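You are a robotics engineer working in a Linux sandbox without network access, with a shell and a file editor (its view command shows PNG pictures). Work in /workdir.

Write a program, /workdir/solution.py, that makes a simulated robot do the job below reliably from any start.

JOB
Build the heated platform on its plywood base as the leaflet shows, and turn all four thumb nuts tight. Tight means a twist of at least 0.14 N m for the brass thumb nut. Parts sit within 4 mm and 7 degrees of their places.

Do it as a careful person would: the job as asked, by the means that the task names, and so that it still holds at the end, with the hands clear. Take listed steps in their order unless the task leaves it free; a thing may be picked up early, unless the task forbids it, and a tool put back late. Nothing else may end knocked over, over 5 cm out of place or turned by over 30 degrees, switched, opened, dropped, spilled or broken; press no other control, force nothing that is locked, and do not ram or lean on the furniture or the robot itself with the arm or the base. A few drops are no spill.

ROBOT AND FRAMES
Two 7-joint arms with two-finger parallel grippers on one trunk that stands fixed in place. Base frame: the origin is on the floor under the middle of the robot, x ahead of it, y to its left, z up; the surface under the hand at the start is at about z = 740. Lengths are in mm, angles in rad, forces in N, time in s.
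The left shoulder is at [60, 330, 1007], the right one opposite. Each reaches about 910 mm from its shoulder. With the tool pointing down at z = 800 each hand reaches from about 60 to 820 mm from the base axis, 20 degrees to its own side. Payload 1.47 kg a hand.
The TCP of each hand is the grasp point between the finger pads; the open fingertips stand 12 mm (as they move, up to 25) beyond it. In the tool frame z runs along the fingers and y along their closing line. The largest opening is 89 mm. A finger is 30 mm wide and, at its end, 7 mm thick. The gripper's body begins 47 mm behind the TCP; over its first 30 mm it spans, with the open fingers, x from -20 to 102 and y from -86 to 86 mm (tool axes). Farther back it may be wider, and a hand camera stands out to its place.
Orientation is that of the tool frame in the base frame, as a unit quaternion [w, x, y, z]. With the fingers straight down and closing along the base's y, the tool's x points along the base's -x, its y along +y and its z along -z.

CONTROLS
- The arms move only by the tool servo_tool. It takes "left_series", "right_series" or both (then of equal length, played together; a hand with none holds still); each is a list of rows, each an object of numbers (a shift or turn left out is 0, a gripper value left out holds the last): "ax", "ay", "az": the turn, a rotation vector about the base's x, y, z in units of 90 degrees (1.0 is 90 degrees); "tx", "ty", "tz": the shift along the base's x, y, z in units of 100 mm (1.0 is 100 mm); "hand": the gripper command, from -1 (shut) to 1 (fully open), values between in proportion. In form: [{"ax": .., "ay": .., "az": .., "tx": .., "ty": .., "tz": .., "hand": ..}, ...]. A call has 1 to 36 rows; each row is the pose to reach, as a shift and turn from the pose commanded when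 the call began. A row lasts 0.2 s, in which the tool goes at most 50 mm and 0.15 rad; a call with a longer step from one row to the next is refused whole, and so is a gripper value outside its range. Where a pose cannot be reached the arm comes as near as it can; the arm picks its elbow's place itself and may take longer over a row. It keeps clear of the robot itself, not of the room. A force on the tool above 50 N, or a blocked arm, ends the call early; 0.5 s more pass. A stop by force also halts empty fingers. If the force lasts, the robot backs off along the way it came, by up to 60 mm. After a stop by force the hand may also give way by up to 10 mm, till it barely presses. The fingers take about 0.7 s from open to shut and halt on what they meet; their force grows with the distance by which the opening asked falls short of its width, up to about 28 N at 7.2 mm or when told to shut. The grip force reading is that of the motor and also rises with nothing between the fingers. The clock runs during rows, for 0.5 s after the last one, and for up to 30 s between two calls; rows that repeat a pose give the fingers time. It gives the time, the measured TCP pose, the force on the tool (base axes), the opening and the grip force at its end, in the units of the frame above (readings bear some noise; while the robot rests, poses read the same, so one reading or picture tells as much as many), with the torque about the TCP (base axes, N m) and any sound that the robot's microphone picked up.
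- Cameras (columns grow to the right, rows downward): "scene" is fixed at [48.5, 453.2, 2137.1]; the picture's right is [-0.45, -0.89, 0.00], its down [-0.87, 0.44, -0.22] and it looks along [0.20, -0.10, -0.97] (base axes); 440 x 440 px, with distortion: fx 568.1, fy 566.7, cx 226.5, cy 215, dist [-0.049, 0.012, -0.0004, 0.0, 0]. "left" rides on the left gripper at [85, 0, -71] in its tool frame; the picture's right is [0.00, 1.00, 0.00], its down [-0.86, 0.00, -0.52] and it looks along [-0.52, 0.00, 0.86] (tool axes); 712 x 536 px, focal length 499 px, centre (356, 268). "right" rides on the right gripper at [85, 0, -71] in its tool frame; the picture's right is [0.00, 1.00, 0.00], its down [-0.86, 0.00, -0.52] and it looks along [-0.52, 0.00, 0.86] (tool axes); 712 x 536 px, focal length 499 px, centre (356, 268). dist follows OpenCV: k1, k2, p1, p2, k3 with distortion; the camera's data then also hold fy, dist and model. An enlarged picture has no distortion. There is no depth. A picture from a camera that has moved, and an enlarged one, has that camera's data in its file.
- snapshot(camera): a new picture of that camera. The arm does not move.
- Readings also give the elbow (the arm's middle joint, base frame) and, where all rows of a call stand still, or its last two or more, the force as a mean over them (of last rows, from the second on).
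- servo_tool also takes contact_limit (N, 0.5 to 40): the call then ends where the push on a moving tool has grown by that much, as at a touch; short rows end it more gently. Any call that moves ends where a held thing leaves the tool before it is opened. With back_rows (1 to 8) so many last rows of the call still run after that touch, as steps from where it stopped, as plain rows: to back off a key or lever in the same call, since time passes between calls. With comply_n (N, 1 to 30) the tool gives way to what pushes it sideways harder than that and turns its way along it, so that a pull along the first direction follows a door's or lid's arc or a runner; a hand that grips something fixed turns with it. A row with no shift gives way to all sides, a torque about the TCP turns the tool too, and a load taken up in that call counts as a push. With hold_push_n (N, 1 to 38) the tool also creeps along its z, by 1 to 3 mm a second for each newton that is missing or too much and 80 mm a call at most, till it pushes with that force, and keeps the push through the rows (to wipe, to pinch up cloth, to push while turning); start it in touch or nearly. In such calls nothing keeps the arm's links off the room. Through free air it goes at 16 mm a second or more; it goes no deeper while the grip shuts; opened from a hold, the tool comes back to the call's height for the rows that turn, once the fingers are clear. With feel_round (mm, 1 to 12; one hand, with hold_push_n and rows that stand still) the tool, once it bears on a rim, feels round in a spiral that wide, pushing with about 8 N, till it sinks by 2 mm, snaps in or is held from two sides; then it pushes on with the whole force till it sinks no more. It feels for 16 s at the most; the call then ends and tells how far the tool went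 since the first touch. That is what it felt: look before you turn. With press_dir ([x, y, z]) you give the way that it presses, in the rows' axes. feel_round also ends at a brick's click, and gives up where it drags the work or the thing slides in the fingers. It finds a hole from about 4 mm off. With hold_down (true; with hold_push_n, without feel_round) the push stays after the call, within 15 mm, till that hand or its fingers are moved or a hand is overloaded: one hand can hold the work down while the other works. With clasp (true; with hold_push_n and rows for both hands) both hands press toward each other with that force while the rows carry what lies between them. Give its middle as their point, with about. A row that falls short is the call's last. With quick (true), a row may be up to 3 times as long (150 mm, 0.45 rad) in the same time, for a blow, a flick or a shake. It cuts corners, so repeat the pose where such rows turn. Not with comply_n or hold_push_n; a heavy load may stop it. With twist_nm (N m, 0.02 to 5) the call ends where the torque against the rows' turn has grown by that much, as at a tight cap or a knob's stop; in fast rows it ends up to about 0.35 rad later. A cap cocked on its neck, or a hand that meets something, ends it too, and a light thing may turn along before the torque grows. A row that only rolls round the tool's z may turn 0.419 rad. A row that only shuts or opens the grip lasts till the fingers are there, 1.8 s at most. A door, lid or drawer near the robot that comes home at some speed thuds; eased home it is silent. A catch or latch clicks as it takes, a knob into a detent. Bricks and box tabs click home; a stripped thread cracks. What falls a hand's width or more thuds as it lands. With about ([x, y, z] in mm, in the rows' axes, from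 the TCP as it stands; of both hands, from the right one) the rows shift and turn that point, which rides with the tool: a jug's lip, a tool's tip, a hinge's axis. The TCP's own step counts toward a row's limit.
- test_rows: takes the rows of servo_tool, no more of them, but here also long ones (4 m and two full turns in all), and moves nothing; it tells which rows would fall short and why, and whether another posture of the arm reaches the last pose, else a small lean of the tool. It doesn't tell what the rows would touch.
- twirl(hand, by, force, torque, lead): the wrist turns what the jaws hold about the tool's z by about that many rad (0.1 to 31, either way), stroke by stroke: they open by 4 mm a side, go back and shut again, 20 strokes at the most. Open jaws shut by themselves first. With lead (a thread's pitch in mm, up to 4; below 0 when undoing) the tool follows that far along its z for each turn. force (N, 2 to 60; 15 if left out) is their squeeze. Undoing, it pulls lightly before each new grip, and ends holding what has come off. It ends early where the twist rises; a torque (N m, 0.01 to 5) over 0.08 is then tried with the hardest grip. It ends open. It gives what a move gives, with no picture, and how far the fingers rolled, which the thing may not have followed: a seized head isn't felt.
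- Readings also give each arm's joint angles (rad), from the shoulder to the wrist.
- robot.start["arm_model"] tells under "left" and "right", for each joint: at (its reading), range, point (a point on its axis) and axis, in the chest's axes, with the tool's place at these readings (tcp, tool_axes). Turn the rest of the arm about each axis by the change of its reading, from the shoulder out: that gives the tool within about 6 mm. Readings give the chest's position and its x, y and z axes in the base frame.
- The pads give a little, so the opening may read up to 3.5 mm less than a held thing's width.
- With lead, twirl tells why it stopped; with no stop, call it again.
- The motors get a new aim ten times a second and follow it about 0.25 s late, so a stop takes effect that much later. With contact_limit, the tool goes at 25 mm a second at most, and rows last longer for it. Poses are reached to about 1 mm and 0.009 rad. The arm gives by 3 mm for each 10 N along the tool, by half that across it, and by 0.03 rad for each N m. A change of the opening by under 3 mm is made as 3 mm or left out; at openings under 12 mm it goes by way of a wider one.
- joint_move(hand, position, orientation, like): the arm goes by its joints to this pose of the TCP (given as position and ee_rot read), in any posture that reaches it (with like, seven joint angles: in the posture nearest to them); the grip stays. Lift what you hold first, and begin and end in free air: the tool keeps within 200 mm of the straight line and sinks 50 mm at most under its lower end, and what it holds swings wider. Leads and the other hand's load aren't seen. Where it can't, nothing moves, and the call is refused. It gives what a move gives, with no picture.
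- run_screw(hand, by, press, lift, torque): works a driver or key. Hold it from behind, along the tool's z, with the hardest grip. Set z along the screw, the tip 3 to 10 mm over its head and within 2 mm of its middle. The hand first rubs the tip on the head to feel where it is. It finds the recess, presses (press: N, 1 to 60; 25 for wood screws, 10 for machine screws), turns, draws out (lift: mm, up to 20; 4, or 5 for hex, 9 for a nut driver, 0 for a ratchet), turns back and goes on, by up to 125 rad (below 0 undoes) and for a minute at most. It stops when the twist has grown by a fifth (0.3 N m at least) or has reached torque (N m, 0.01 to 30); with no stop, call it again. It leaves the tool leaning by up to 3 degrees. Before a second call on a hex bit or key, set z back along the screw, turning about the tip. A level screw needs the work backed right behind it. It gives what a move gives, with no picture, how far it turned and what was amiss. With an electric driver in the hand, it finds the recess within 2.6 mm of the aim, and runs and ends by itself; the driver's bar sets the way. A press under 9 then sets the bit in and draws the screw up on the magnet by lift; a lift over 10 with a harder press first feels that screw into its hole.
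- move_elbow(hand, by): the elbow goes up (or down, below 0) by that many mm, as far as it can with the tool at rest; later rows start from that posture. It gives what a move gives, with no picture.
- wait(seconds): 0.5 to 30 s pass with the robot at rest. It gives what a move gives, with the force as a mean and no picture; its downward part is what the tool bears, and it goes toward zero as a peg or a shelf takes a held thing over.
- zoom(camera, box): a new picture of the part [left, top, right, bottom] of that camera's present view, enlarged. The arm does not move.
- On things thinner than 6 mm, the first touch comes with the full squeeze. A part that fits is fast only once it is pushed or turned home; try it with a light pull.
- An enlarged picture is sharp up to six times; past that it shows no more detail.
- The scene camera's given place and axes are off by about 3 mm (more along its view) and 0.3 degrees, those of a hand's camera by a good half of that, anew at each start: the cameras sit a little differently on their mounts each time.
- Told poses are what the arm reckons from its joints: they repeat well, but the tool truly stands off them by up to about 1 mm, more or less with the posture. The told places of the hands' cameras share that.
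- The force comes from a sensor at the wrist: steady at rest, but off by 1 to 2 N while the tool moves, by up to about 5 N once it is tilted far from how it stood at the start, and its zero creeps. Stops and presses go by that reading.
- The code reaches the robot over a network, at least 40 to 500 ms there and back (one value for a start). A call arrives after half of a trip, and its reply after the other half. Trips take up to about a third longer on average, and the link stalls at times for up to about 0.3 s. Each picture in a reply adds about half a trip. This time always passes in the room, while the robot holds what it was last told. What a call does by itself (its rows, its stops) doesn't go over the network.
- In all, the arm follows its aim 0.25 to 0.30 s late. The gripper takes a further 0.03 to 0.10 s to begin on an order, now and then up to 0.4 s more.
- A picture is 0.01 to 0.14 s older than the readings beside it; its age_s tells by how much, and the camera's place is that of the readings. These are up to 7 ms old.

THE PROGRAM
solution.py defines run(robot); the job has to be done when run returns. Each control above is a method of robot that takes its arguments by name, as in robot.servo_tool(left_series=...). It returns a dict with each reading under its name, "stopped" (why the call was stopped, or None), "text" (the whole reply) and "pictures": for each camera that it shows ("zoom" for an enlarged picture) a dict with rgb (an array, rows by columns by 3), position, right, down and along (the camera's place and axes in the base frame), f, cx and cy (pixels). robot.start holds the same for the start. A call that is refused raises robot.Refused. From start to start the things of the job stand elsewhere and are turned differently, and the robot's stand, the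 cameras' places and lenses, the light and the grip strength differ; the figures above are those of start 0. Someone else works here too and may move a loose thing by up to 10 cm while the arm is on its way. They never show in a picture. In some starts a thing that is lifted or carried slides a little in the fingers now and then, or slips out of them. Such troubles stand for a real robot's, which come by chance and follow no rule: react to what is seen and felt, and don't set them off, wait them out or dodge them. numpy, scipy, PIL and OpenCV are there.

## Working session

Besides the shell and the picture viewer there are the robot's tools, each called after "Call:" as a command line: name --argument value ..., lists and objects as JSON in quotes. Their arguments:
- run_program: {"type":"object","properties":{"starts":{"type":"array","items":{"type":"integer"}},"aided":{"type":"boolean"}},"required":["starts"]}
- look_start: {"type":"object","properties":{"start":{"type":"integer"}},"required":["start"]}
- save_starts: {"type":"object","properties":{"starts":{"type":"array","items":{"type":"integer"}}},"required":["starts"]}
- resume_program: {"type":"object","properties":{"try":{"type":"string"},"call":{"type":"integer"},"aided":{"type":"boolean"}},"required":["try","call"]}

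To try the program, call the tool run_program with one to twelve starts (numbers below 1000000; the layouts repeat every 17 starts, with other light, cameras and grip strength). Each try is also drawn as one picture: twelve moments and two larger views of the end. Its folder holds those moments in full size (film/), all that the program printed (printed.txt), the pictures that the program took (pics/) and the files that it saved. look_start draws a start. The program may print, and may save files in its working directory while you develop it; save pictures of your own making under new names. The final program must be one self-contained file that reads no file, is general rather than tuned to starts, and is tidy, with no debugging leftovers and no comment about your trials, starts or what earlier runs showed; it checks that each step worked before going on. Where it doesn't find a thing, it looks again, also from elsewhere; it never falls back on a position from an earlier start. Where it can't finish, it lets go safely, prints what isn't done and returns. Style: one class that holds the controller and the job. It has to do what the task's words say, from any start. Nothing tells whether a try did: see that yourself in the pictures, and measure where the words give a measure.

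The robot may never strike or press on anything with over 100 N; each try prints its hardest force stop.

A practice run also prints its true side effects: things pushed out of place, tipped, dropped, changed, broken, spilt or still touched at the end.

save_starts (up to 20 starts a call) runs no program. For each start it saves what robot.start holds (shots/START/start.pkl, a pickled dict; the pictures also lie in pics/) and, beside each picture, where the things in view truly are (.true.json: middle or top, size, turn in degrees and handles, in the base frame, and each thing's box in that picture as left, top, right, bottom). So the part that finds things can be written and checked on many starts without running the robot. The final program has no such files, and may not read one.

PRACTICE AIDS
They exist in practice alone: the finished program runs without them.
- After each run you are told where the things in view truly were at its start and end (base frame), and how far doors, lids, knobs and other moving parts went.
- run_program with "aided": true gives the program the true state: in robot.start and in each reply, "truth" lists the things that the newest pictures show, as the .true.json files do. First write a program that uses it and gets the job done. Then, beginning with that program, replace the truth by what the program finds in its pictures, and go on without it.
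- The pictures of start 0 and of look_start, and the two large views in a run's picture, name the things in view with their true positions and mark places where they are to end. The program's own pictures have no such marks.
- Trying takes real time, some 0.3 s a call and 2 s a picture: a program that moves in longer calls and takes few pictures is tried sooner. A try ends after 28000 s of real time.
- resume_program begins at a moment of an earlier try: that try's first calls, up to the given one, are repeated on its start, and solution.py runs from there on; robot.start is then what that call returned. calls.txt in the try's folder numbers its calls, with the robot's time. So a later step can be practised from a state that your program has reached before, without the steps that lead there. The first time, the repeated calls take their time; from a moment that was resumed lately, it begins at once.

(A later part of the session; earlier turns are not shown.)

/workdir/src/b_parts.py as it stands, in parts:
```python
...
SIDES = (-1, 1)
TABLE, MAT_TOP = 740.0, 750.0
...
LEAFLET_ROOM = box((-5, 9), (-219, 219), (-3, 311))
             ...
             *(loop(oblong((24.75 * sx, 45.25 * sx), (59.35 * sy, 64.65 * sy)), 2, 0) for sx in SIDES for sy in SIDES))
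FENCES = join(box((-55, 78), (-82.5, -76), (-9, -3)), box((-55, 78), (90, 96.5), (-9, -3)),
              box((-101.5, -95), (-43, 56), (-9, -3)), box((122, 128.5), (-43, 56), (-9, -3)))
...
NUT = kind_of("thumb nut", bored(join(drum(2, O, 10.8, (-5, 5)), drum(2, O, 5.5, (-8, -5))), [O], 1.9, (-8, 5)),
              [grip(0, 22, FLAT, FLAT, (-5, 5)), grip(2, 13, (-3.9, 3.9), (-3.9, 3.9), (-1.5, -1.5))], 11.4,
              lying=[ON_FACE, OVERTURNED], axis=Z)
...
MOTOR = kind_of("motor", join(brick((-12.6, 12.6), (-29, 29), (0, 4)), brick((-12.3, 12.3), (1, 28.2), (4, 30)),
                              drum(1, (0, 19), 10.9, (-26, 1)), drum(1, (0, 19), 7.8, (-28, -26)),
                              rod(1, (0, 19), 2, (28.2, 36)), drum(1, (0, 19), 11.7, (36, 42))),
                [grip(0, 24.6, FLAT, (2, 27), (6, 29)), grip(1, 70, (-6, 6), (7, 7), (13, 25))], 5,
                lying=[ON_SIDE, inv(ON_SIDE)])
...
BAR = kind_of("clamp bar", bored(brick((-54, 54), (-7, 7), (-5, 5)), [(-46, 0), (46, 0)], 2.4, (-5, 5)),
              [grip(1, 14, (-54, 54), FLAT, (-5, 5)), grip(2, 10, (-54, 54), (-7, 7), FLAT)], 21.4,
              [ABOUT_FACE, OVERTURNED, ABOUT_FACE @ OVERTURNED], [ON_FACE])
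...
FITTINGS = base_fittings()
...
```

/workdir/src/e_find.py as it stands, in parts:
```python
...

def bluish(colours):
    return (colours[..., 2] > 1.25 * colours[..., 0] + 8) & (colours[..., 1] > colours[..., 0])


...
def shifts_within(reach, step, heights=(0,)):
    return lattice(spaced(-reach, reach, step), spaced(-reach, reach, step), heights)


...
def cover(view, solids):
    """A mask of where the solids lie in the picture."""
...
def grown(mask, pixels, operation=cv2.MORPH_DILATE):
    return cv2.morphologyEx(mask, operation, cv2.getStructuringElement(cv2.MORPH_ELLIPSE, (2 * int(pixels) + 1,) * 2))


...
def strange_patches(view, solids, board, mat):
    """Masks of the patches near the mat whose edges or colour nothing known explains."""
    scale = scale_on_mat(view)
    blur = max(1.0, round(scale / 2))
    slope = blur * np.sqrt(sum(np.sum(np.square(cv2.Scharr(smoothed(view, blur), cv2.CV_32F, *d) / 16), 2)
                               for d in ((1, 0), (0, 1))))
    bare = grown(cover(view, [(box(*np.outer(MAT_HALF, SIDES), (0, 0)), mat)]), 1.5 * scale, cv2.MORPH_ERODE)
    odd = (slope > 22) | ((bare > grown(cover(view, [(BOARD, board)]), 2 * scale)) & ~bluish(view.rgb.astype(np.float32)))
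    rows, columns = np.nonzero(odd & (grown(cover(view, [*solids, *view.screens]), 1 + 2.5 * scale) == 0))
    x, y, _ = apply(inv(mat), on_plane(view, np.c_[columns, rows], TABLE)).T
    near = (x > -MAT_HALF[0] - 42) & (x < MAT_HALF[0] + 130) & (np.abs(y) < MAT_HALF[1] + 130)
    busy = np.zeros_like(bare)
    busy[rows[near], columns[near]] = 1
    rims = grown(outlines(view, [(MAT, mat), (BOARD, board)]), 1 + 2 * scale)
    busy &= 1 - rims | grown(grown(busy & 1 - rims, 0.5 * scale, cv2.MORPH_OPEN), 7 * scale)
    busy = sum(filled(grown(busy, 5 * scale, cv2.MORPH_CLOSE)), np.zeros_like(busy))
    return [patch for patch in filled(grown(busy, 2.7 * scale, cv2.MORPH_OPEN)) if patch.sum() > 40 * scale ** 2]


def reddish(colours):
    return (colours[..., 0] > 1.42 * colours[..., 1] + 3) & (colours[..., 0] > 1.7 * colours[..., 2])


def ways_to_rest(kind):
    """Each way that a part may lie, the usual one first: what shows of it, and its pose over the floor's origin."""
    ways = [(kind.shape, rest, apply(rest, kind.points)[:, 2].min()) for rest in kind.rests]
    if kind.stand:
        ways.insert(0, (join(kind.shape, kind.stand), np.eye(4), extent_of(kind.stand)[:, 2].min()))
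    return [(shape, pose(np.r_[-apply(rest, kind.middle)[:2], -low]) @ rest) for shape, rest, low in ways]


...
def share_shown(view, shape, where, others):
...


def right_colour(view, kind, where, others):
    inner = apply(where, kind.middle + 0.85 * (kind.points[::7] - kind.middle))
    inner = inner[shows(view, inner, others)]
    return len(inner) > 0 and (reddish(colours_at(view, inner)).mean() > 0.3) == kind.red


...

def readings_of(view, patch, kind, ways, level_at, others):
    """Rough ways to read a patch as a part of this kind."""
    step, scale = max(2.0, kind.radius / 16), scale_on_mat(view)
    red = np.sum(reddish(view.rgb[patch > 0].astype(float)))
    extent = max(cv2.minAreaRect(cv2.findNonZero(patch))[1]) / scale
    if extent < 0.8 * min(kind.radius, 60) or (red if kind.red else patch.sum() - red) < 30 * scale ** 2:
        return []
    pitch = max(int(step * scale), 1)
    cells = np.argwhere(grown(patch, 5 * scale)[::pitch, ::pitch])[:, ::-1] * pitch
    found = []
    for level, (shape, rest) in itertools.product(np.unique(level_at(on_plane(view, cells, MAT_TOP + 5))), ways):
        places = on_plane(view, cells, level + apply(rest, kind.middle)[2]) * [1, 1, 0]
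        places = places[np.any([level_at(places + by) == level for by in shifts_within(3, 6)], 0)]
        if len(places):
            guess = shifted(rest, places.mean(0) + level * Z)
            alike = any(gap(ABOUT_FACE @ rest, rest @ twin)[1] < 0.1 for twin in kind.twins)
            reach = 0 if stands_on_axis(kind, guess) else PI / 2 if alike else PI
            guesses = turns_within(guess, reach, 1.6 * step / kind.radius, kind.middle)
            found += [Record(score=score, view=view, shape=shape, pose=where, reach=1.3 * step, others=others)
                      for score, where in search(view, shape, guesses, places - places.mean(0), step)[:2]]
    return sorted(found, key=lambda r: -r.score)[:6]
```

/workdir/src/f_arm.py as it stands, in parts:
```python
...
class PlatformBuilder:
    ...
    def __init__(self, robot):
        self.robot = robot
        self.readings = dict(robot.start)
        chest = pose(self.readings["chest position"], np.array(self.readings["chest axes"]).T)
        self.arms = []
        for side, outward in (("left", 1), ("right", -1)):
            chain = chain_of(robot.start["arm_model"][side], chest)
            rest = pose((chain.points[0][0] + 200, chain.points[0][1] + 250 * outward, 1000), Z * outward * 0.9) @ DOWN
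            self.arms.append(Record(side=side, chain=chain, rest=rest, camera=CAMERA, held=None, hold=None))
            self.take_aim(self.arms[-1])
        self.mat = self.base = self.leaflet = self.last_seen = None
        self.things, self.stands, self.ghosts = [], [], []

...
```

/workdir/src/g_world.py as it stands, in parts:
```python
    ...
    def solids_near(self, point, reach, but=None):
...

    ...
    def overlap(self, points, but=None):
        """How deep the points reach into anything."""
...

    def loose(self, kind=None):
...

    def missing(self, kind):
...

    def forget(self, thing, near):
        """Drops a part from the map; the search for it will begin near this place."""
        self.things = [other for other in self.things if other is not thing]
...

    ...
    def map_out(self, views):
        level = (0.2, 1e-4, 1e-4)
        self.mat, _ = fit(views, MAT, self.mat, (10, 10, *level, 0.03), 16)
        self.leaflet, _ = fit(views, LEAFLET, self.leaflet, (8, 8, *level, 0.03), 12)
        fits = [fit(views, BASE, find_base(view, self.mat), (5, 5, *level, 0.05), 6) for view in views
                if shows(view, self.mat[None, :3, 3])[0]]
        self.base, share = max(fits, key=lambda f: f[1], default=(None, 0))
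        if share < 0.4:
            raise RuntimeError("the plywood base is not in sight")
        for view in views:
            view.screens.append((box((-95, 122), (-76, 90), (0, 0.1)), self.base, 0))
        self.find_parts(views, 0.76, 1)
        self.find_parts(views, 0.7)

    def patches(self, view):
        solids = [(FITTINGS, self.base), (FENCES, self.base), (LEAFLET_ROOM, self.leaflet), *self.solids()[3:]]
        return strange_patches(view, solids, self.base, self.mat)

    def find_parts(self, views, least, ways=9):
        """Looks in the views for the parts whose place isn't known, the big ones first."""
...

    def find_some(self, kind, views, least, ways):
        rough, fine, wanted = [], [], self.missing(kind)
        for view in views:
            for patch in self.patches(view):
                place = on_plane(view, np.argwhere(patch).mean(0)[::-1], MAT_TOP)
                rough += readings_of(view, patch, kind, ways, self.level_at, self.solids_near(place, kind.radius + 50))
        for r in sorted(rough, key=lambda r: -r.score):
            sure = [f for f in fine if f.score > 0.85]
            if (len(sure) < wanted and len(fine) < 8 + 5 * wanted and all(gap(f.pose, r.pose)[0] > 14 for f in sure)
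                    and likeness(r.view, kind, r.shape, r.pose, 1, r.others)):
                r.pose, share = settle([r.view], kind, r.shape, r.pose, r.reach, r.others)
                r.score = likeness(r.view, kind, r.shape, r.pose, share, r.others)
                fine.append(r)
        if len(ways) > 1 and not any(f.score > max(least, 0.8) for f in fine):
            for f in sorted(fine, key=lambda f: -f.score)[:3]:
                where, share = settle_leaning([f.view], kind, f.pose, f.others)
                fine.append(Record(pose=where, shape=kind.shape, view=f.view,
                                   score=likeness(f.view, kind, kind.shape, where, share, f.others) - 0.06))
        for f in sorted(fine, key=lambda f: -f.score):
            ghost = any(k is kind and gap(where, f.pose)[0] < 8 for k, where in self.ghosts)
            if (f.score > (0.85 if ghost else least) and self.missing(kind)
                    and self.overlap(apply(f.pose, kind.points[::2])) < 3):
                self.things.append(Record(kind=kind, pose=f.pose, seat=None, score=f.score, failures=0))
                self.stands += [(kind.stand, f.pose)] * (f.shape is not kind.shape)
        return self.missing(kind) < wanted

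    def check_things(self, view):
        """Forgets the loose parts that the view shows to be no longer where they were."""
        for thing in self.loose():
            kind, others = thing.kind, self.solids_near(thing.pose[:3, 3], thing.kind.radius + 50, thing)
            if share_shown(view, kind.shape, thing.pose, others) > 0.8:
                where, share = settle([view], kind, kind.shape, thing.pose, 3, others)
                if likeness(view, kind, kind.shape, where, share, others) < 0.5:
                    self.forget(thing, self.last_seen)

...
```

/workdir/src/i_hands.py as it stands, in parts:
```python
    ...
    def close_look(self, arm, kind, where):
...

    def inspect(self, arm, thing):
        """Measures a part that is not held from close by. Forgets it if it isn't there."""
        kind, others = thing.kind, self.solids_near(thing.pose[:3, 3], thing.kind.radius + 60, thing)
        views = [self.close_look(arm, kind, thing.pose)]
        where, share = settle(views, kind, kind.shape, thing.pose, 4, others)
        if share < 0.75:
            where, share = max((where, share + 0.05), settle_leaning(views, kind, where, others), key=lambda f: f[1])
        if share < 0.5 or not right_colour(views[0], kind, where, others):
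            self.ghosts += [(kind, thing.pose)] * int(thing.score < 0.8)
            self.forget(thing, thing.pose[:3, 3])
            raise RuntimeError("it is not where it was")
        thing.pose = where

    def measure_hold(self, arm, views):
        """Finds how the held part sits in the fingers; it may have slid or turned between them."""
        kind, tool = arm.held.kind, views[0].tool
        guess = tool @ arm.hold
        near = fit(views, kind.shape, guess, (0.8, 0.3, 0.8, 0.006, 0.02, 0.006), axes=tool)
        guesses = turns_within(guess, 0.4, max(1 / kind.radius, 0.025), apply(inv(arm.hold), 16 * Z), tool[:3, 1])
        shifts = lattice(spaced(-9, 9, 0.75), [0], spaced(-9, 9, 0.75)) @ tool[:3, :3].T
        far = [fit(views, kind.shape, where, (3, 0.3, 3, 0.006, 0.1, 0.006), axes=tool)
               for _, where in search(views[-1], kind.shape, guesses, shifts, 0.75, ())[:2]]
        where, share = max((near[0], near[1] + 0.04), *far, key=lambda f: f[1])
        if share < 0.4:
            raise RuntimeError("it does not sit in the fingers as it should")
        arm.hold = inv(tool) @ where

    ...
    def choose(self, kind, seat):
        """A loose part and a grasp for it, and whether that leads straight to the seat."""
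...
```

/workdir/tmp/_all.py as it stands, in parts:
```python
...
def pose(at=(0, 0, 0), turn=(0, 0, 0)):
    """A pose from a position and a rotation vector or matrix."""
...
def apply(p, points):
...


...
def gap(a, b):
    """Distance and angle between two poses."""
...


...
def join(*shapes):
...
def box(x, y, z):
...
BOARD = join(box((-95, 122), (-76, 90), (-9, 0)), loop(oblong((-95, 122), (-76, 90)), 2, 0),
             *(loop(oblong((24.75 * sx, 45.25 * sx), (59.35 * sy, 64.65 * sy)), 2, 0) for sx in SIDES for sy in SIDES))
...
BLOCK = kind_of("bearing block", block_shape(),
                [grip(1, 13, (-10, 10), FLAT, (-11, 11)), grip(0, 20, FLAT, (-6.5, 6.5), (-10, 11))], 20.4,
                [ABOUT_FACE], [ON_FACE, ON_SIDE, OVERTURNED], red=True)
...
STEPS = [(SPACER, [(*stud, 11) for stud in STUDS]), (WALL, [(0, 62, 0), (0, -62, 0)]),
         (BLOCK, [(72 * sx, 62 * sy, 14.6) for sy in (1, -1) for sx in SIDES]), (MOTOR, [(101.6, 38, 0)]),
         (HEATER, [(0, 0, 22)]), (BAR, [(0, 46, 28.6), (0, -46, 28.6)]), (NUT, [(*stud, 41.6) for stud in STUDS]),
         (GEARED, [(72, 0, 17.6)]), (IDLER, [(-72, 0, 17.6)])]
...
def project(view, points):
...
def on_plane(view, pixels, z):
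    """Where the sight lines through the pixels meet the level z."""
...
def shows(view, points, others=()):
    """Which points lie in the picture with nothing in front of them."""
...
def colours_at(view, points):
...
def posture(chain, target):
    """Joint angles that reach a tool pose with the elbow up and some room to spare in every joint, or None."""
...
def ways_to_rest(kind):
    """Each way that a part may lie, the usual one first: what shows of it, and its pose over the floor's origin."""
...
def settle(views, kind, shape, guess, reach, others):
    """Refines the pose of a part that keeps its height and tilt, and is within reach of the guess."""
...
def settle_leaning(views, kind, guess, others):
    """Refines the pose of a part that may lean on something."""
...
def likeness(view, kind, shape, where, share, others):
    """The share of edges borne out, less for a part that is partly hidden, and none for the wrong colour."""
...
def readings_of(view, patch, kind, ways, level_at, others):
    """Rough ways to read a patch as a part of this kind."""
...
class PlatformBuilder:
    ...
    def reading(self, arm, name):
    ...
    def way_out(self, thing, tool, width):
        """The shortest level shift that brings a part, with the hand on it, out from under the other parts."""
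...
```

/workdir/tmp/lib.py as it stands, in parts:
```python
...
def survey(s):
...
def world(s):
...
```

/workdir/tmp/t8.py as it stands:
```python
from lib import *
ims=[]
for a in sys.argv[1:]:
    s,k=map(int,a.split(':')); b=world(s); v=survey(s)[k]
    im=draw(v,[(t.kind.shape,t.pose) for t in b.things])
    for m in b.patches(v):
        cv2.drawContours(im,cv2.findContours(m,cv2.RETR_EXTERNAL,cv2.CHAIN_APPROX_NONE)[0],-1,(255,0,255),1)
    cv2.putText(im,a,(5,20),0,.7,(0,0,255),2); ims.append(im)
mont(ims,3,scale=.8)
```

View /workdir/tmp/a.png

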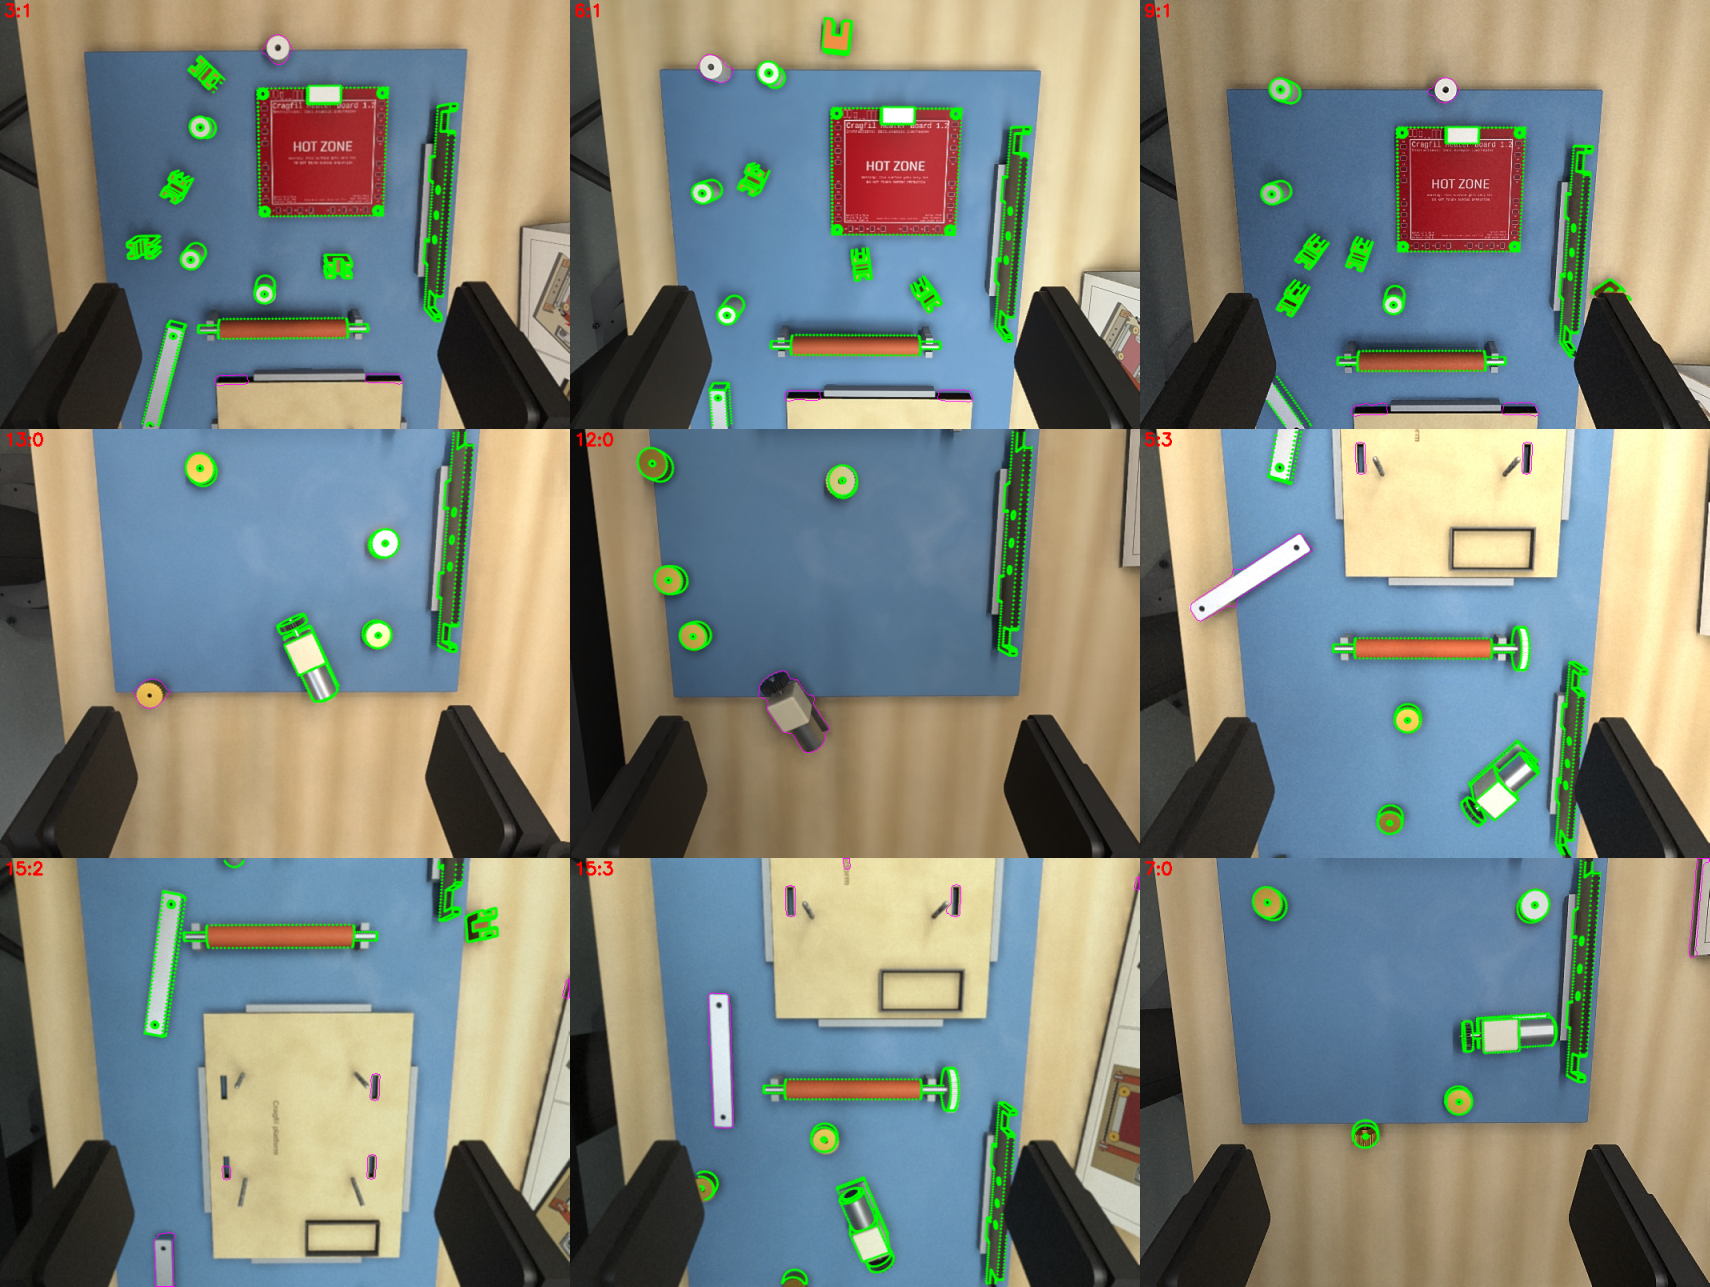

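```bash
cd /workdir && python3 - <<'E'
p='/workdir/src/g_world.py'; s=open(p).read()
old=s[s.index("    def find_some"):s.index("    def check_things")]
new='''    def find_some(self, kind, views, least, ways):
        rough, fine, wanted = [], [], self.missing(kind)
        for view in views:
            for patch in self.patches(view):
                place = on_plane(view, np.argwhere(patch).mean(0)[::-1], MAT_TOP)
                rough += readings_of(view, patch, kind, ways, self.level_at, self.solids_near(place, kind.radius + 50))
        for r in sorted(rough, key=lambda r: -r.score):
            sure = [f for f in fine if f.score > 0.88 and self.has_room(kind, f.pose)]
            if (len(sure) < wanted and len(fine) < 10 + 6 * wanted and all(gap(f.pose, r.pose)[0] > 14 for f in sure)
                    and likeness(r.view, kind, r.shape, r.pose, 1, r.others)):
                r.pose, share = settle([r.view], kind, r.shape, r.pose, r.reach, r.others)
                r.score = likeness(r.view, kind, r.shape, r.pose, share, r.others)
                fine.append(r)
        if least < 0.75 and not any(f.score > 0.85 and self.has_room(kind, f.pose) for f in fine):
            for f in sorted(fine, key=lambda f: -f.score)[:3]:
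                where, share = settle_leaning([f.view], kind, f.pose, f.others)
                score = likeness(f.view, kind, kind.shape, where, share, f.others) - 0.06
                fine.append(Record(pose=where, shape=kind.shape, score=score))
        for f in sorted(fine, key=lambda f: -f.score):
            ghost = any(k is kind and gap(where, f.pose)[0] < 8 for k, where in self.ghosts)
            if f.score > (0.85 if ghost else least) and self.missing(kind) and self.has_room(kind, f.pose):
                self.things.append(Record(kind=kind, pose=f.pose, seat=None, score=f.score, failures=0))
                self.stands += [(kind.stand, f.pose)] * (f.shape is not kind.shape)
        return self.missing(kind) < wanted

    def has_room(self, kind, where):
        return self.overlap(apply(where, kind.points[::2])) < 2.5

'''
s=s.replace(old,new)
s=s.replace("self.find_parts(views, 0.7)\n","self.find_parts(views, 0.8)\n")
s=s.replace("solids = [(FITTINGS, self.base), (FENCES, self.base), (LEAFLET_ROOM","solids = [(FITTINGS, self.base), (FENCES, self.base), (CUT_FACES, self.base), (LEAFLET_ROOM")
open(p,'w').write(s)
p='/workdir/src/b_parts.py'; s=open(p).read()
s=s.replace("FENCES = join(","""CUT_FACES = join(*(box((24.75 * sx, 45.25 * sx), (59.35 * sy, 64.65 * sy), (0, 0)) for sx in SIDES for sy in SIDES),
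                 *(box((x, x), (-76, 90), (-9, 0)) for x in (-95, 122)), *(box((-95, 122), (y, y), (-9, 0)) for y in (-76, 90)))
FENCES = join(""")
open(p,'w').write(s)
E
cd tmp; cat > t13.py <<'E'
from lib import *
for s,kind in ((5,BAR),(15,BAR),(12,MOTOR),(7,NUT)):
    b=world(s); print(s,[ (t.pose[:3,3].round(),round(t.score,2)) for t in b.things if t.kind is kind])
    b.things=[t for t in b.things if t.kind is not kind or kind is NUT and t.score>.8]
    for k,v in enumerate(survey(s)):
        for patch in b.patches(v):
            place = on_plane(v, np.argwhere(patch).mean(0)[::-1], MAT_TOP); o=b.solids_near(place,kind.radius+50)
            for r in readings_of(v,patch,kind,ways_to_rest(kind),b.level_at,o):
                w,sh=settle([v],kind,r.shape,r.pose,r.reach,o)
                if sh>.45: print('  ',k,'%.2f'%r.score,r.pose[:3,3].round(),r.pose[2,2].round(1),'->',w[:3,3].round(),'%.2f %.2f'%(sh,likeness(v,kind,r.shape,w,sh,o)))
E
OMP_NUM_THREADS=1 timeout 300 python3 -u t13.py
```

```text
5 [(array([463., 307., 754.]), np.float64(0.71)), (array([463., 307., 754.]), np.float64(0.71))]
   2 0.37 [456. 202. 754.] 1.0 -> [453. 200. 754.] 0.56 0.48
   2 0.36 [452. 198. 754.] 1.0 -> [448. 197. 754.] 0.56 0.49
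   2 0.68 [465. 308. 756.] 0.0 -> [464. 308. 756.] 0.46 0.46
   2 0.65 [461. 307. 754.] 1.0 -> [463. 307. 754.] 0.71 0.71
   2 0.61 [462. 308. 756.] 0.0 -> [464. 308. 756.] 0.45 0.45
   2 0.58 [461. 307. 754.] 1.0 -> [463. 307. 754.] 0.71 0.71
   3 0.63 [423. 182. 756.] 0.0 -> [423. 181. 756.] 0.50 0.50
   3 0.62 [419. 181. 754.] 1.0 -> [421. 181. 754.] 0.71 0.71
   3 0.62 [423. 182. 756.] 0.0 -> [423. 181. 756.] 0.50 0.50
   3 0.61 [419. 181. 754.] 1.0 -> [421. 181. 754.] 0.71 0.71
15 [(array([366., 385., 754.]), np.float64(0.82)), (array([366., 385., 754.]), np.float64(0.81))]
   1 0.62 [363. 379. 754.] 1.0 -> [366. 385. 754.] 0.82 0.82
   1 0.53 [367. 383. 754.] 1.0 -> [366. 385. 754.] 0.81 0.81
   2 0.30 [349. 100. 756.] 0.0 -> [348.  96. 756.] 0.50 0.41
   2 0.30 [349. 103. 754.] 1.0 -> [350.  96. 754.] 0.81 0.66
   2 0.29 [353. 100. 756.] 0.0 -> [350.  99. 756.] 0.49 0.40
   2 0.29 [345.  99. 754.] 1.0 -> [348.  96. 754.] 0.68 0.56
   2 0.72 [367. 385. 756.] 0.0 -> [366. 386. 756.] 0.53 0.53
   2 0.72 [366. 385. 754.] 1.0 -> [366. 386. 754.] 0.74 0.74
   2 0.60 [367. 385. 756.] 0.0 -> [366. 386. 756.] 0.53 0.53
   2 0.58 [366. 385. 754.] 1.0 -> [366. 386. 754.] 0.74 0.74
   3 0.71 [351.  94. 756.] 0.0 -> [350.  94. 756.] 0.58 0.58
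   3 0.70 [351.  94. 756.] 0.0 -> [350.  94. 756.] 0.58 0.58
   3 0.70 [350.  93. 754.] 1.0 -> [351.  94. 754.] 0.71 0.71
   3 0.70 [350.  93. 754.] 1.0 -> [351.  94. 754.] 0.72 0.72
12 []
   0 0.58 [ 362. -120.  740.] 1.0 -> [ 361. -118.  740.] 0.57 0.53
   0 0.55 [ 359. -121.  740.] 1.0 -> [ 361. -118.  740.] 0.57 0.53
   0 0.51 [ 375. -113.  753.] 0.0 -> [ 375. -116.  752.] 0.48 0.46
   0 0.51 [ 374. -109.  753.] 0.0 -> [ 375. -116.  753.] 0.51 0.49
   0 0.48 [ 346. -129.  753.] 0.0 -> [ 345. -129.  753.] 0.54 0.52
7 [(array([394., 178., 757.]), np.float64(0.98)), (array([540.,  23., 757.]), np.float64(0.94)), (array([595., 176., 757.]), np.float64(0.93)), (array([459., -11., 744.]), np.float64(0.75))]
   0 0.67 [460.  -9. 751.] 0.0 -> [460. -11. 751.] 0.90 0.00
   0 0.67 [460.  -9. 751.] 0.0 -> [460. -11. 751.] 0.90 0.00
   0 0.61 [460. -11. 748.] 1.0 -> [461. -10. 748.] 0.67 0.65
   0 0.52 [461. -10. 745.] -1.0 -> [459. -11. 745.] 0.65 0.64
   0 0.45 [470.  -2. 760.] 0.0 -> [468.  -1. 760.] 0.63 0.63
   0 0.44 [463.  -3. 760.] 0.0 -> [460.  -6. 760.] 0.58 0.58
   0 0.32 [731. 148. 751.] 0.0 -> [735. 145. 751.] 0.83 0.68
   0 0.32 [731. 148. 751.] 0.0 -> [735. 145. 751.] 0.83 0.68
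   0 0.25 [732. 151. 748.] 1.0 -> [734. 151. 748.] 0.47 0.40
   2 0.48 [510. 397. 769.] 0.0 -> [511. 395. 769.] 0.77 0.77
   2 0.47 [499. 394. 769.] 0.0 -> [497. 395. 769.] 0.75 0.75
   3 0.57 [498. 389. 769.] 0.0 -> [498. 388. 769.] 0.69 0.69
   3 0.53 [511. 389. 769.] 0.0 -> [511. 389. 769.] 0.70 0.70
```

```bash
cd /workdir && python3 - <<'E'
p='/workdir/src/e_find.py'; s=open(p).read()
old=s[s.index("def right_colour"):s.index("def readings_of")]
new='''def core_of(kind, where):
    """Points a little inside the part."""
    return apply(where, kind.middle + 0.85 * (kind.points[::5] - kind.middle))


def right_colour(view, kind, where, others):
    core = core_of(kind, where)
    red = reddish(colours_at(view, core[shows(view, core, others)]))
    return len(red) > 0 and (red.mean() > 0.3 if kind.red else red.mean() < 0.8)


def likeness(reading, kind, where, share):
    """The share of edges borne out: less for a partly hidden part, none for one off its patch or of the wrong colour."""
    view, core = reading.view, core_of(kind, where)
    shown = share_shown(view, reading.shape, where, reading.others)
    if shown < 0.4 or not right_colour(view, kind, where, reading.others):
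        return 0.0
    columns, rows = project(view, core[shows(view, core, reading.others)]).astype(int).T
    return share * shown ** 0.3 * (reading.room[rows, columns].mean() > 0.75)


'''
s=s.replace(old,new)
s=s.replace('''    pitch = max(int(step * scale), 1)
    cells = np.argwhere(grown(patch, 5 * scale)[::pitch, ::pitch])[:, ::-1] * pitch
''','''    pitch, room = max(int(step * scale), 1), grown(patch, 3 * scale)
    cells = np.argwhere(room[::pitch, ::pitch])[:, ::-1] * pitch
''')
s=s.replace("for by in shifts_within(3, 6)], 0)]","for by in shifts_within(0.3 * kind.radius, 99)], 0)]")
s=s.replace("Record(score=score, view=view, shape=shape, pose=where, reach=1.3 * step, others=others)","Record(score=score, view=view, room=room, shape=shape, pose=where, reach=1.3 * step, others=others)")
open(p,'w').write(s)
p='/workdir/src/g_world.py'; s=open(p).read()
s=s.replace("likeness(r.view, kind, r.shape, r.pose, 1, r.others)","likeness(r, kind, r.pose, 1)").replace("likeness(r.view, kind, r.shape, r.pose, share, r.others)","likeness(r, kind, r.pose, share)")
s=s.replace('''                score = likeness(f.view, kind, kind.shape, where, share, f.others) - 0.06
                fine.append(Record(pose=where, shape=kind.shape, score=score))
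''','''                fine.append(Record(pose=where, shape=kind.shape, score=likeness(f, kind, where, share) - 0.06))
''')
s=s.replace('''                where, share = settle([view], kind, kind.shape, thing.pose, 3, others)
                if likeness(view, kind, kind.shape, where, share, others) < 0.5:
''','''                where, share = settle([view], kind, kind.shape, thing.pose, 3, others)
                if share < 0.5 or not right_colour(view, kind, where, others):
''')
s=s.replace('''        return self.overlap(apply(where, kind.points[::2])) < 2.5
''','''        twice = any(thing.kind is kind and gap(thing.pose, where)[0] < 10 for thing in self.things)
        return not twice and self.overlap(apply(where, kind.points[::2])) < 2.5
''')
s=s.replace('''        self.find_parts(views, 0.76, 1)
        self.find_parts(views, 0.8)
''','''        for least, ways in ((0.76, 1), (0.8, 9), (0.7, 1)):
            self.find_parts(views, least, ways)
''').replace("if least < 0.75 and not any(","if least < 0.7 and not any(")
open(p,'w').write(s)
E
cd tmp; (OMP_NUM_THREADS=1 timeout 550 python3 -u t7.py 1 7 12 16 0 2 3 6 8 > o1.txt 2>&1 &  OMP_NUM_THREADS=1 timeout 550 python3 -u t7.py 5 11 14 4 9 10 13 15 > o2.txt 2>&1; wait); cat o1.txt o2.txt
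```

```text
1 time 27 [402.9 289.2] [422.9 302.1] missing ['bearing block']  5
   off bearing block [491.0, 641.0, 746.0] 90 [170.     0.86]
   off bearing block [434.0, 656.0, 750.0] 90 [180.03   0.86]
7 time 36 [403.4 290.1] [423.5 302.4] missing ['bearing block'] nut0.90/90 bar0.75 5
   off bearing block [679.0, 610.0, 750.0] 90 [142.04   0.91]
12 time 25 [402.8 289.3] [423.2 302.8] missing ['motor']  5
   off roller motor [360.0, -108.0, 764.0] 13 [99  0]
16 time 19 [402.6 291.1] [422.5 303.7] missing [] nut0.76 nut0.72 5
0 time 15 [402.7 289.9] [423.  302.7] missing [] rol0.79 5
2 time 15 [402.7 290.1] [423.1 303.8] missing ['bearing block']  5
   off bearing block [579.0, 363.0, 746.0] 90 [155.46   0.9 ]
3 time 20 [402.7 290.9] [422.7 303.8] missing []  5
6 time 12 [403.6 289.9] [423.8 303.2] missing [] rol0.79 blo0.93/90 5
8 time 15 [403.  289.2] [423.3 303.1] missing [] bar0.79 blo0.79 bar0.74 5
5 time 33 [403.4 290.4] [423.5 304.4] missing ['thumb nut'] bar0.71 bar0.71 5
11 time 18 [402.7 289.6] [422.8 303.6] missing []  5
14 time 25 [403.4 289. ] [422.9 302.3] missing [] bar0.80 spa0.99/90 mot0.74 5
4 time 17 [403.9 289.8] [424.  302.4] missing [] rol0.76 5
9 time 18 [403.2 290.1] [423.3 301.9] missing []  5
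10 time 17 [402.4 290.1] [421.9 303.2] missing [] mot0.77 5
13 time 21 [403.7 290.8] [423.8 303.9] missing [] blo0.86/90 5
15 time 15 [402.6 290.2] [422.7 303.2] missing [] rol0.78 bar0.72 5
```

```bash
cd /workdir/tmp && cat > t13.py <<'E'
from lib import *
for s,kind in ((1,BLOCK),(2,BLOCK),(7,BLOCK),(5,NUT)):
    b=world(s); print(s)
    for k,v in enumerate(survey(s)):
        for patch in b.patches(v):
            place = on_plane(v, np.argwhere(patch).mean(0)[::-1], MAT_TOP); o=b.solids_near(place,kind.radius+50)
            for r in readings_of(v,patch,kind,ways_to_rest(kind),b.level_at,o):
                w,sh=settle([v],kind,r.shape,r.pose,r.reach,o)
                if sh>.45: print('  ',k,'%.2f'%r.score,r.pose[:3,3].round(),r.pose[2,:3].round(1),'->',w[:3,3].round(),'%.2f %.2f'%(sh,likeness(r,kind,w,sh)),b.has_room(kind,w))
E
OMP_NUM_THREADS=1 timeout 300 python3 -u t13.py;  OMP_NUM_THREADS=1 timeout 200 python3 -u t8.py 1:1 2:1 7:1
```

```text
1
   1 0.74 [491. 640. 746.] [0. 1. 0.] -> [492. 640. 746.] 0.95 0.00 True
   1 0.74 [491. 640. 746.] [0. 1. 0.] -> [492. 640. 746.] 0.95 0.00 True
   1 0.54 [495. 640. 750.] [-1.  0.  0.] -> [495. 639. 750.] 0.66 0.00 True
   1 0.52 [498. 638. 751.] [ 0.  0. -1.] -> [496. 636. 751.] 0.52 0.00 False
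   1 0.51 [495. 639. 750.] [-1.  0.  0.] -> [495. 639. 750.] 0.59 0.00 True
   1 0.50 [495. 638. 751.] [ 0.  0. -1.] -> [496. 636. 751.] 0.52 0.00 False
   1 0.53 [434. 656. 750.] [-1.  0.  0.] -> [435. 655. 750.] 0.80 0.80 True
   1 0.52 [434. 655. 750.] [-1.  0.  0.] -> [435. 655. 750.] 0.80 0.80 True
   1 0.52 [434. 656. 751.] [ 0.  0. -1.] -> [435. 655. 751.] 0.76 0.76 True
   1 0.52 [432. 655. 746.] [0. 1. 0.] -> [432. 656. 747.] 0.54 0.54 True
   1 0.50 [434. 654. 751.] [ 0.  0. -1.] -> [435. 655. 751.] 0.76 0.76 True
2
   2 0.50 [576. 360. 746.] [0. 1. 0.] -> [579. 364. 747.] 0.81 0.00 True
   2 0.50 [574. 362. 746.] [0. 1. 0.] -> [578. 364. 746.] 0.50 0.00 True
   2 0.49 [573. 360. 750.] [-1.  0.  0.] -> [576. 361. 750.] 0.53 0.00 True
   2 0.49 [572. 361. 750.] [-1.  0.  0.] -> [576. 361. 750.] 0.57 0.00 True
   2 0.41 [572. 362. 751.] [0. 0. 1.] -> [575. 362. 751.] 0.53 0.00 True
   2 0.41 [570. 367. 751.] [ 0.  0. -1.] -> [573. 365. 751.] 0.51 0.00 True
   2 0.63 [579. 365. 746.] [0. 1. 0.] -> [579. 364. 747.] 0.81 0.00 True
   2 0.57 [580. 364. 746.] [0. 1. 0.] -> [579. 364. 747.] 0.81 0.00 True
   2 0.49 [578. 364. 750.] [-1.  0.  0.] -> [580. 364. 750.] 0.46 0.00 True
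   2 0.49 [580. 366. 750.] [-1.  0.  0.] -> [578. 363. 750.] 0.53 0.00 True
   2 0.48 [579. 365. 751.] [0. 0. 1.] -> [578. 364. 751.] 0.52 0.00 True
   2 0.48 [579. 364. 751.] [0. 0. 1.] -> [578. 364. 751.] 0.52 0.00 True
7
   2 0.58 [679. 609. 750.] [-1.  0.  0.] -> [679. 609. 750.] 0.92 0.00 True
   2 0.58 [679. 608. 751.] [ 0.  0. -1.] -> [679. 609. 751.] 0.85 0.00 True
   2 0.56 [678. 609. 750.] [-1.  0.  0.] -> [680. 609. 750.] 0.77 0.00 True
   2 0.55 [680. 610. 751.] [ 0.  0. -1.] -> [679. 609. 751.] 0.85 0.00 True
5
   0 0.64 [ 490. -114.  748.] [0. 0. 1.] -> [ 489. -115.  748.] 0.57 0.57 True
   0 0.59 [ 490. -112.  751.] [0. 1. 0.] -> [ 489. -113.  751.] 0.74 0.74 True
   0 0.57 [ 490. -114.  745.] [ 0.  0. -1.] -> [ 490. -115.  745.] 0.69 0.69 True
   0 0.57 [ 489. -112.  751.] [0. 1. 0.] -> [ 489. -113.  751.] 0.74 0.74 True
   0 0.50 [ 493. -102.  760.] [0. 1. 0.] -> [ 493. -101.  760.] 0.54 0.54 True
   0 0.50 [ 493. -102.  760.] [0. 1. 0.] -> [ 493. -101.  760.] 0.54 0.54 True
   2 0.49 [548. 301. 769.] [0. 1. 0.] -> [547. 303. 769.] 0.72 0.00 True
   2 0.47 [559. 299. 769.] [0. 1. 0.] -> [560. 297. 769.] 0.71 0.00 True
```

View /workdir/tmp/a.png

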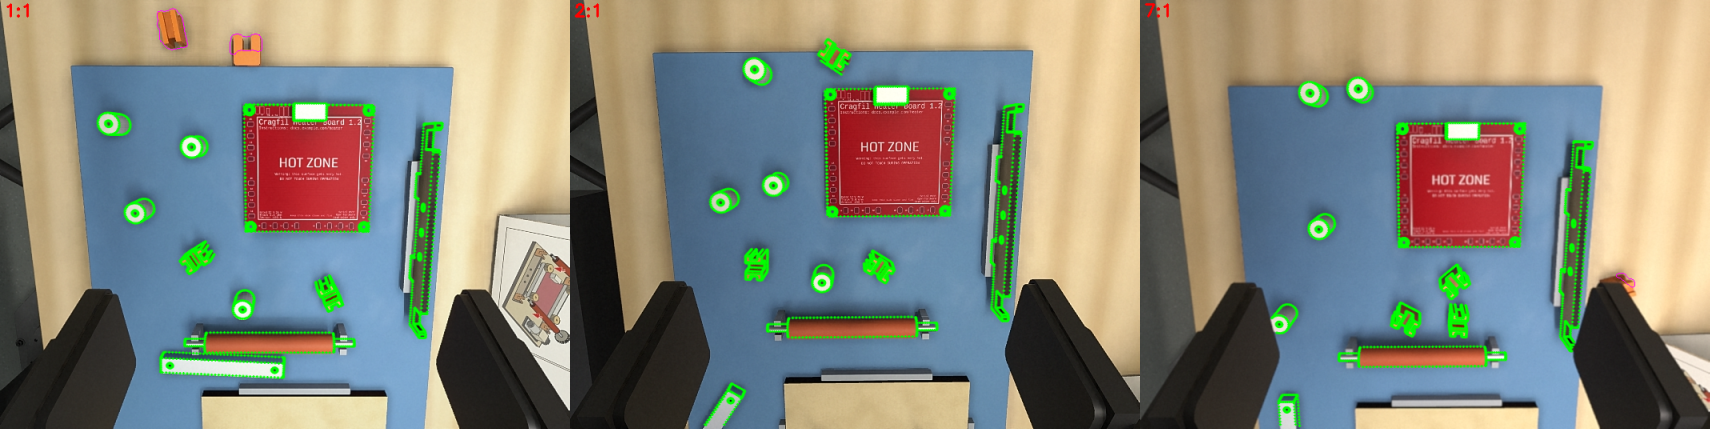

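```bash
cd /workdir && python3 - <<'E'
p='/workdir/src/e_find.py'; s=open(p).read()
s=s.replace('''    odd = (slope > 22) | ((bare > grown(cover(view, [(BOARD, board)]), 2 * scale)) & ~bluish(view.rgb.astype(np.float32)))
''','''    bare, colours = bare > grown(cover(view, [(BOARD, board)]), 2 * scale), view.rgb.astype(np.float32)
    odd = (slope > 22) | (bare & ~bluish(colours)) | (reddish(colours) & (colours[..., 0] > 130))
''')
a=s.index("def reddish"); b=s.index("def ways_to_rest"); red=s[a:b]; s=s[:a]+s[b:]
s=s.replace("def bluish",red+"def bluish")
open(p,'w').write(s)
p='/workdir/src/i_hands.py'; s=open(p).read()
old=s[s.index("    def inspect"):s.index("    def measure_hold")]
new='''    def inspect(self, arm, thing):
        """Measures a part that is not held from close by, and how it lies. Forgets it if it isn't there."""
        kind, others = thing.kind, self.solids_near(thing.pose[:3, 3], thing.kind.radius + 60, thing)
        view = self.close_look(arm, kind, thing.pose)
        where, share = settle([view], kind, kind.shape, thing.pose, 4, others)
        if share < 0.85:
            ways = ways_to_rest(kind)[-len(kind.rests):]
            readings = readings_of(view, cover(view, [(kind.shape, where)]), kind, ways, self.level_at, others)
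            found = [settle([view], kind, kind.shape, r.pose, r.reach, others) for r in readings]
            found = [(p, s - 0.04) for p, s in found if self.overlap(apply(p, kind.points[::2]), thing) < 2.5]
            where, share = max([(where, share), *found], key=lambda f: f[1])
        if share < 0.75:
            where, share = max((where, share + 0.05), settle_leaning([view], kind, where, others), key=lambda f: f[1])
        if share < 0.5 or not right_colour(view, kind, where, others):
            self.ghosts += [(kind, thing.pose)] * int(thing.score < 0.8)
            self.forget(thing, thing.pose[:3, 3])
            raise RuntimeError("it is not where it was")
        thing.pose = where

'''
s=s.replace(old,new); open(p,'w').write(s)
p='/workdir/src/g_world.py'; s=open(p).read()
s=s.replace("(0.7, 1)):","(0.7, 9)):"); open(p,'w').write(s)
E
cd tmp; (OMP_NUM_THREADS=1 timeout 550 python3 -u t7.py 1 7 12 16 > o1.txt 2>&1 &  OMP_NUM_THREADS=1 timeout 550 python3 -u t7.py 5 2 13 14 > o2.txt 2>&1; wait); cat o1.txt o2.txt
cat > t14.py <<'E'
from lib import *
for s in map(int,sys.argv[1:]):
    b=world(s); out=[]; t0=time.time(); worst=0
    for arm in b.arms:
        b.readings[arm.side+'_joint angles']=posture(arm.chain,arm.rest)
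    for kind,seats in STEPS:
        for seat in seats:
            seat=pose(seat)
            for leg in range(5):
                if not b.loose(kind): out.append(kind.name[:3]+'?'); break
                t=time.time()
                try: thing,g,direct=b.choose(kind,seat)
                except RuntimeError as e: out.append('FAIL '+kind.name); break
                worst=max(worst,time.time()-t)
                tl=[np.degrees(np.arccos(min(1,-(p@g.tool)[2,2]))) for p in (g.pose,g.goal)]
                slide=b.way_out(thing,g.pose@g.tool,g.width)
                out.append(f"{kind.name.split()[0][:3]}{'' if direct else '>'}{g.arm.side[0].upper()}{g.cost:.1f}"+('' if max(tl)<3 else '(%.0f,%.0f)'%tuple(tl))+('!' if g.openings[1]-g.width<5 else '')+('' if slide is None else f' slide{slide.round()}'))
                b.readings[g.arm.side+'_joint angles']=posture(g.arm.chain,g.goal@g.tool)
                thing.pose=g.goal
                if direct: thing.seat=seat; break
    print(s,'%.0fs %.1f'%(time.time()-t0,worst),' '.join(out))
E
OMP_NUM_THREADS=1 timeout 300 python3 -u t14.py 0 1
```

```text
Traceback (most recent call last):
  File "/workdir/tmp/t7.py", line 7, in <module>
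    b.map_out(vs)
    ~~~~~~~~~^^^^
  File "/workdir/tmp/_all.py", line 1218, in map_out
    self.find_parts(views, least, ways)
    ~~~~~~~~~~~~~~~^^^^^^^^^^^^^^^^^^^^
  File "/workdir/tmp/_all.py", line 1227, in find_parts
    while self.missing(kind) and self.find_some(kind, views, least, ways_to_rest(kind)[:ways]):
                                 ~~~~~~~~~~~~~~^^^^^^^^^^^^^^^^^^^^^^^^^^^^^^^^^^^^^^^^^^^^^^^
  File "/workdir/tmp/_all.py", line 1233, in find_some
    for patch in self.patches(view):
                 ~~~~~~~~~~~~^^^^^^
  File "/workdir/tmp/_all.py", line 1222, in patches
    return strange_patches(view, solids, self.base, self.mat)
  File "/workdir/tmp/_all.py", line 748, in strange_patches
    busy &= 1 - rims | grown(grown(busy & 1 - rims, 0.5 * scale, cv2.MORPH_OPEN), 7 * scale)
numpy._core._exceptions._UFuncOutputCastingError: Cannot cast ufunc 'bitwise_and' output from dtype('uint8') to dtype('bool') with casting rule 'same_kind'
Traceback (most recent call last):
  File "/workdir/tmp/t7.py", line 7, in <module>
    b.map_out(vs)
    ~~~~~~~~~^^^^
  File "/workdir/tmp/_all.py", line 1218, in map_out
    self.find_parts(views, least, ways)
    ~~~~~~~~~~~~~~~^^^^^^^^^^^^^^^^^^^^
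  File "/workdir/tmp/_all.py", line 1227, in find_parts
    while self.missing(kind) and self.find_some(kind, views, least, ways_to_rest(kind)[:ways]):
                                 ~~~~~~~~~~~~~~^^^^^^^^^^^^^^^^^^^^^^^^^^^^^^^^^^^^^^^^^^^^^^^
  File "/workdir/tmp/_all.py", line 1233, in find_some
    for patch in self.patches(view):
                 ~~~~~~~~~~~~^^^^^^
  File "/workdir/tmp/_all.py", line 1222, in patches
    return strange_patches(view, solids, self.base, self.mat)
  File "/workdir/tmp/_all.py", line 748, in strange_patches
    busy &= 1 - rims | grown(grown(busy & 1 - rims, 0.5 * scale, cv2.MORPH_OPEN), 7 * scale)
numpy._core._exceptions._UFuncOutputCastingError: Cannot cast ufunc 'bitwise_and' output from dtype('uint8') to dtype('bool') with casting rule 'same_kind'Traceback (most recent call last):
  File "/workdir/tmp/t14.py", line 12, in <module>
    try: thing,g,direct=b.choose(kind,seat)
                        ~~~~~~~~^^^^^^^^^^^
  File "/workdir/tmp/_all.py", line 1550, in choose
    grasp = self.plan(thing, goal)
  File "/workdir/tmp/_all.py", line 1337, in plan
    grasp = best_grasp(kind, picks, goals, 0.05 if kind is NUT else 0.6, play, self.arms, self.effort)
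  File "/workdir/tmp/_all.py", line 961, in best_grasp
    if all(p is not None for p in postures) and cost + effort(arm, *postures) < best.cost:
                                                       ~~~~~~^^^^^^^^^^^^^^^^
  File "/workdir/tmp/_all.py", line 1131, in effort
    steps = np.abs(np.diff([self.reading(arm, "joint angles"), *postures], axis=0)).max(1).sum()
                   ~~~~~~~^^^^^^^^^^^^^^^^^^^^^^^^^^^^^^^^^^^^^^^^^^^^^^^^^^^^^^^^
    a = asanyarray(a)
ValueError: setting an array element with a sequence. The requested array has an inhomogeneous shape after 1 dimensions. The detected shape was (3,) + inhomogeneous part.
```

```bash
cd /workdir && sed -i 's/busy = np.zeros_like(bare)/busy = np.zeros(odd.shape, np.uint8)/' src/e_find.py && sed -i 's/Z \* outward \* 0.9) @ DOWN/Z * (PI + outward)) @ DOWN/' src/f_arm.py && cd tmp && (OMP_NUM_THREADS=1 timeout 550 python3 -u t7.py 1 7 12 16 > o1.txt 2>&1 &  OMP_NUM_THREADS=1 timeout 550 python3 -u t7.py 5 2 13 14 > o2.txt 2>&1; wait); cat o1.txt o2.txt; OMP_NUM_THREADS=1 timeout 300 python3 -u t14.py 0 1
```

```text
1 time 32 [402.9 289.2] [422.9 302.1] missing [] blo0.92/90 blo0.80/90 5
7 time 28 [403.4 290.1] [423.5 302.4] missing [] blo0.92/90 nut0.90/90 bar0.75 5
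12 time 14 [402.8 289.3] [423.2 302.8] missing ['motor']  5
   off roller motor [360.0, -108.0, 764.0] 13 [99  0]
16 time 14 [402.6 291.1] [422.5 303.7] missing [] nut0.76 nut0.72 5
5 time 35 [403.4 290.4] [423.5 304.4] missing [] bar0.71 bar0.71 nut0.74/90 5
2 time 17 [402.7 290.1] [423.1 303.8] missing [] blo0.81/90 5
13 time 13 [403.7 290.8] [423.8 303.9] missing [] blo0.86/90 5
14 time 14 [403.4 289. ] [422.9 302.3] missing [] bar0.80 spa0.99/90 mot0.74 5
0 16s 2.9 spaL2.1 spaL2.2 spaL2.3 spaL2.3 walL2.0 walR2.2 beaL2.2 beaL2.4 beaL2.2 beaL2.3 motL2.0 heaL2.0 claL2.5 claR2.2 thuL2.6 thuL2.8 thuL2.8 thuR2.7 geaR2.9(0,15) idlL2.9(0,30)
1 19s 3.6 spaL2.2 spaL2.1 spaL2.2 spaL2.2 walL2.0 walL2.1 beaL1.9 beaL2.2 beaL7.0(60,30) bea>L7.6(30,60) beaL2.2 motR2.3 heaL2.3 claL5.1 claL2.0 thuL2.6 thuL3.0 thuL2.8 thuL2.7 geaR3.0(0,15) idlL2.9(0,30)
```

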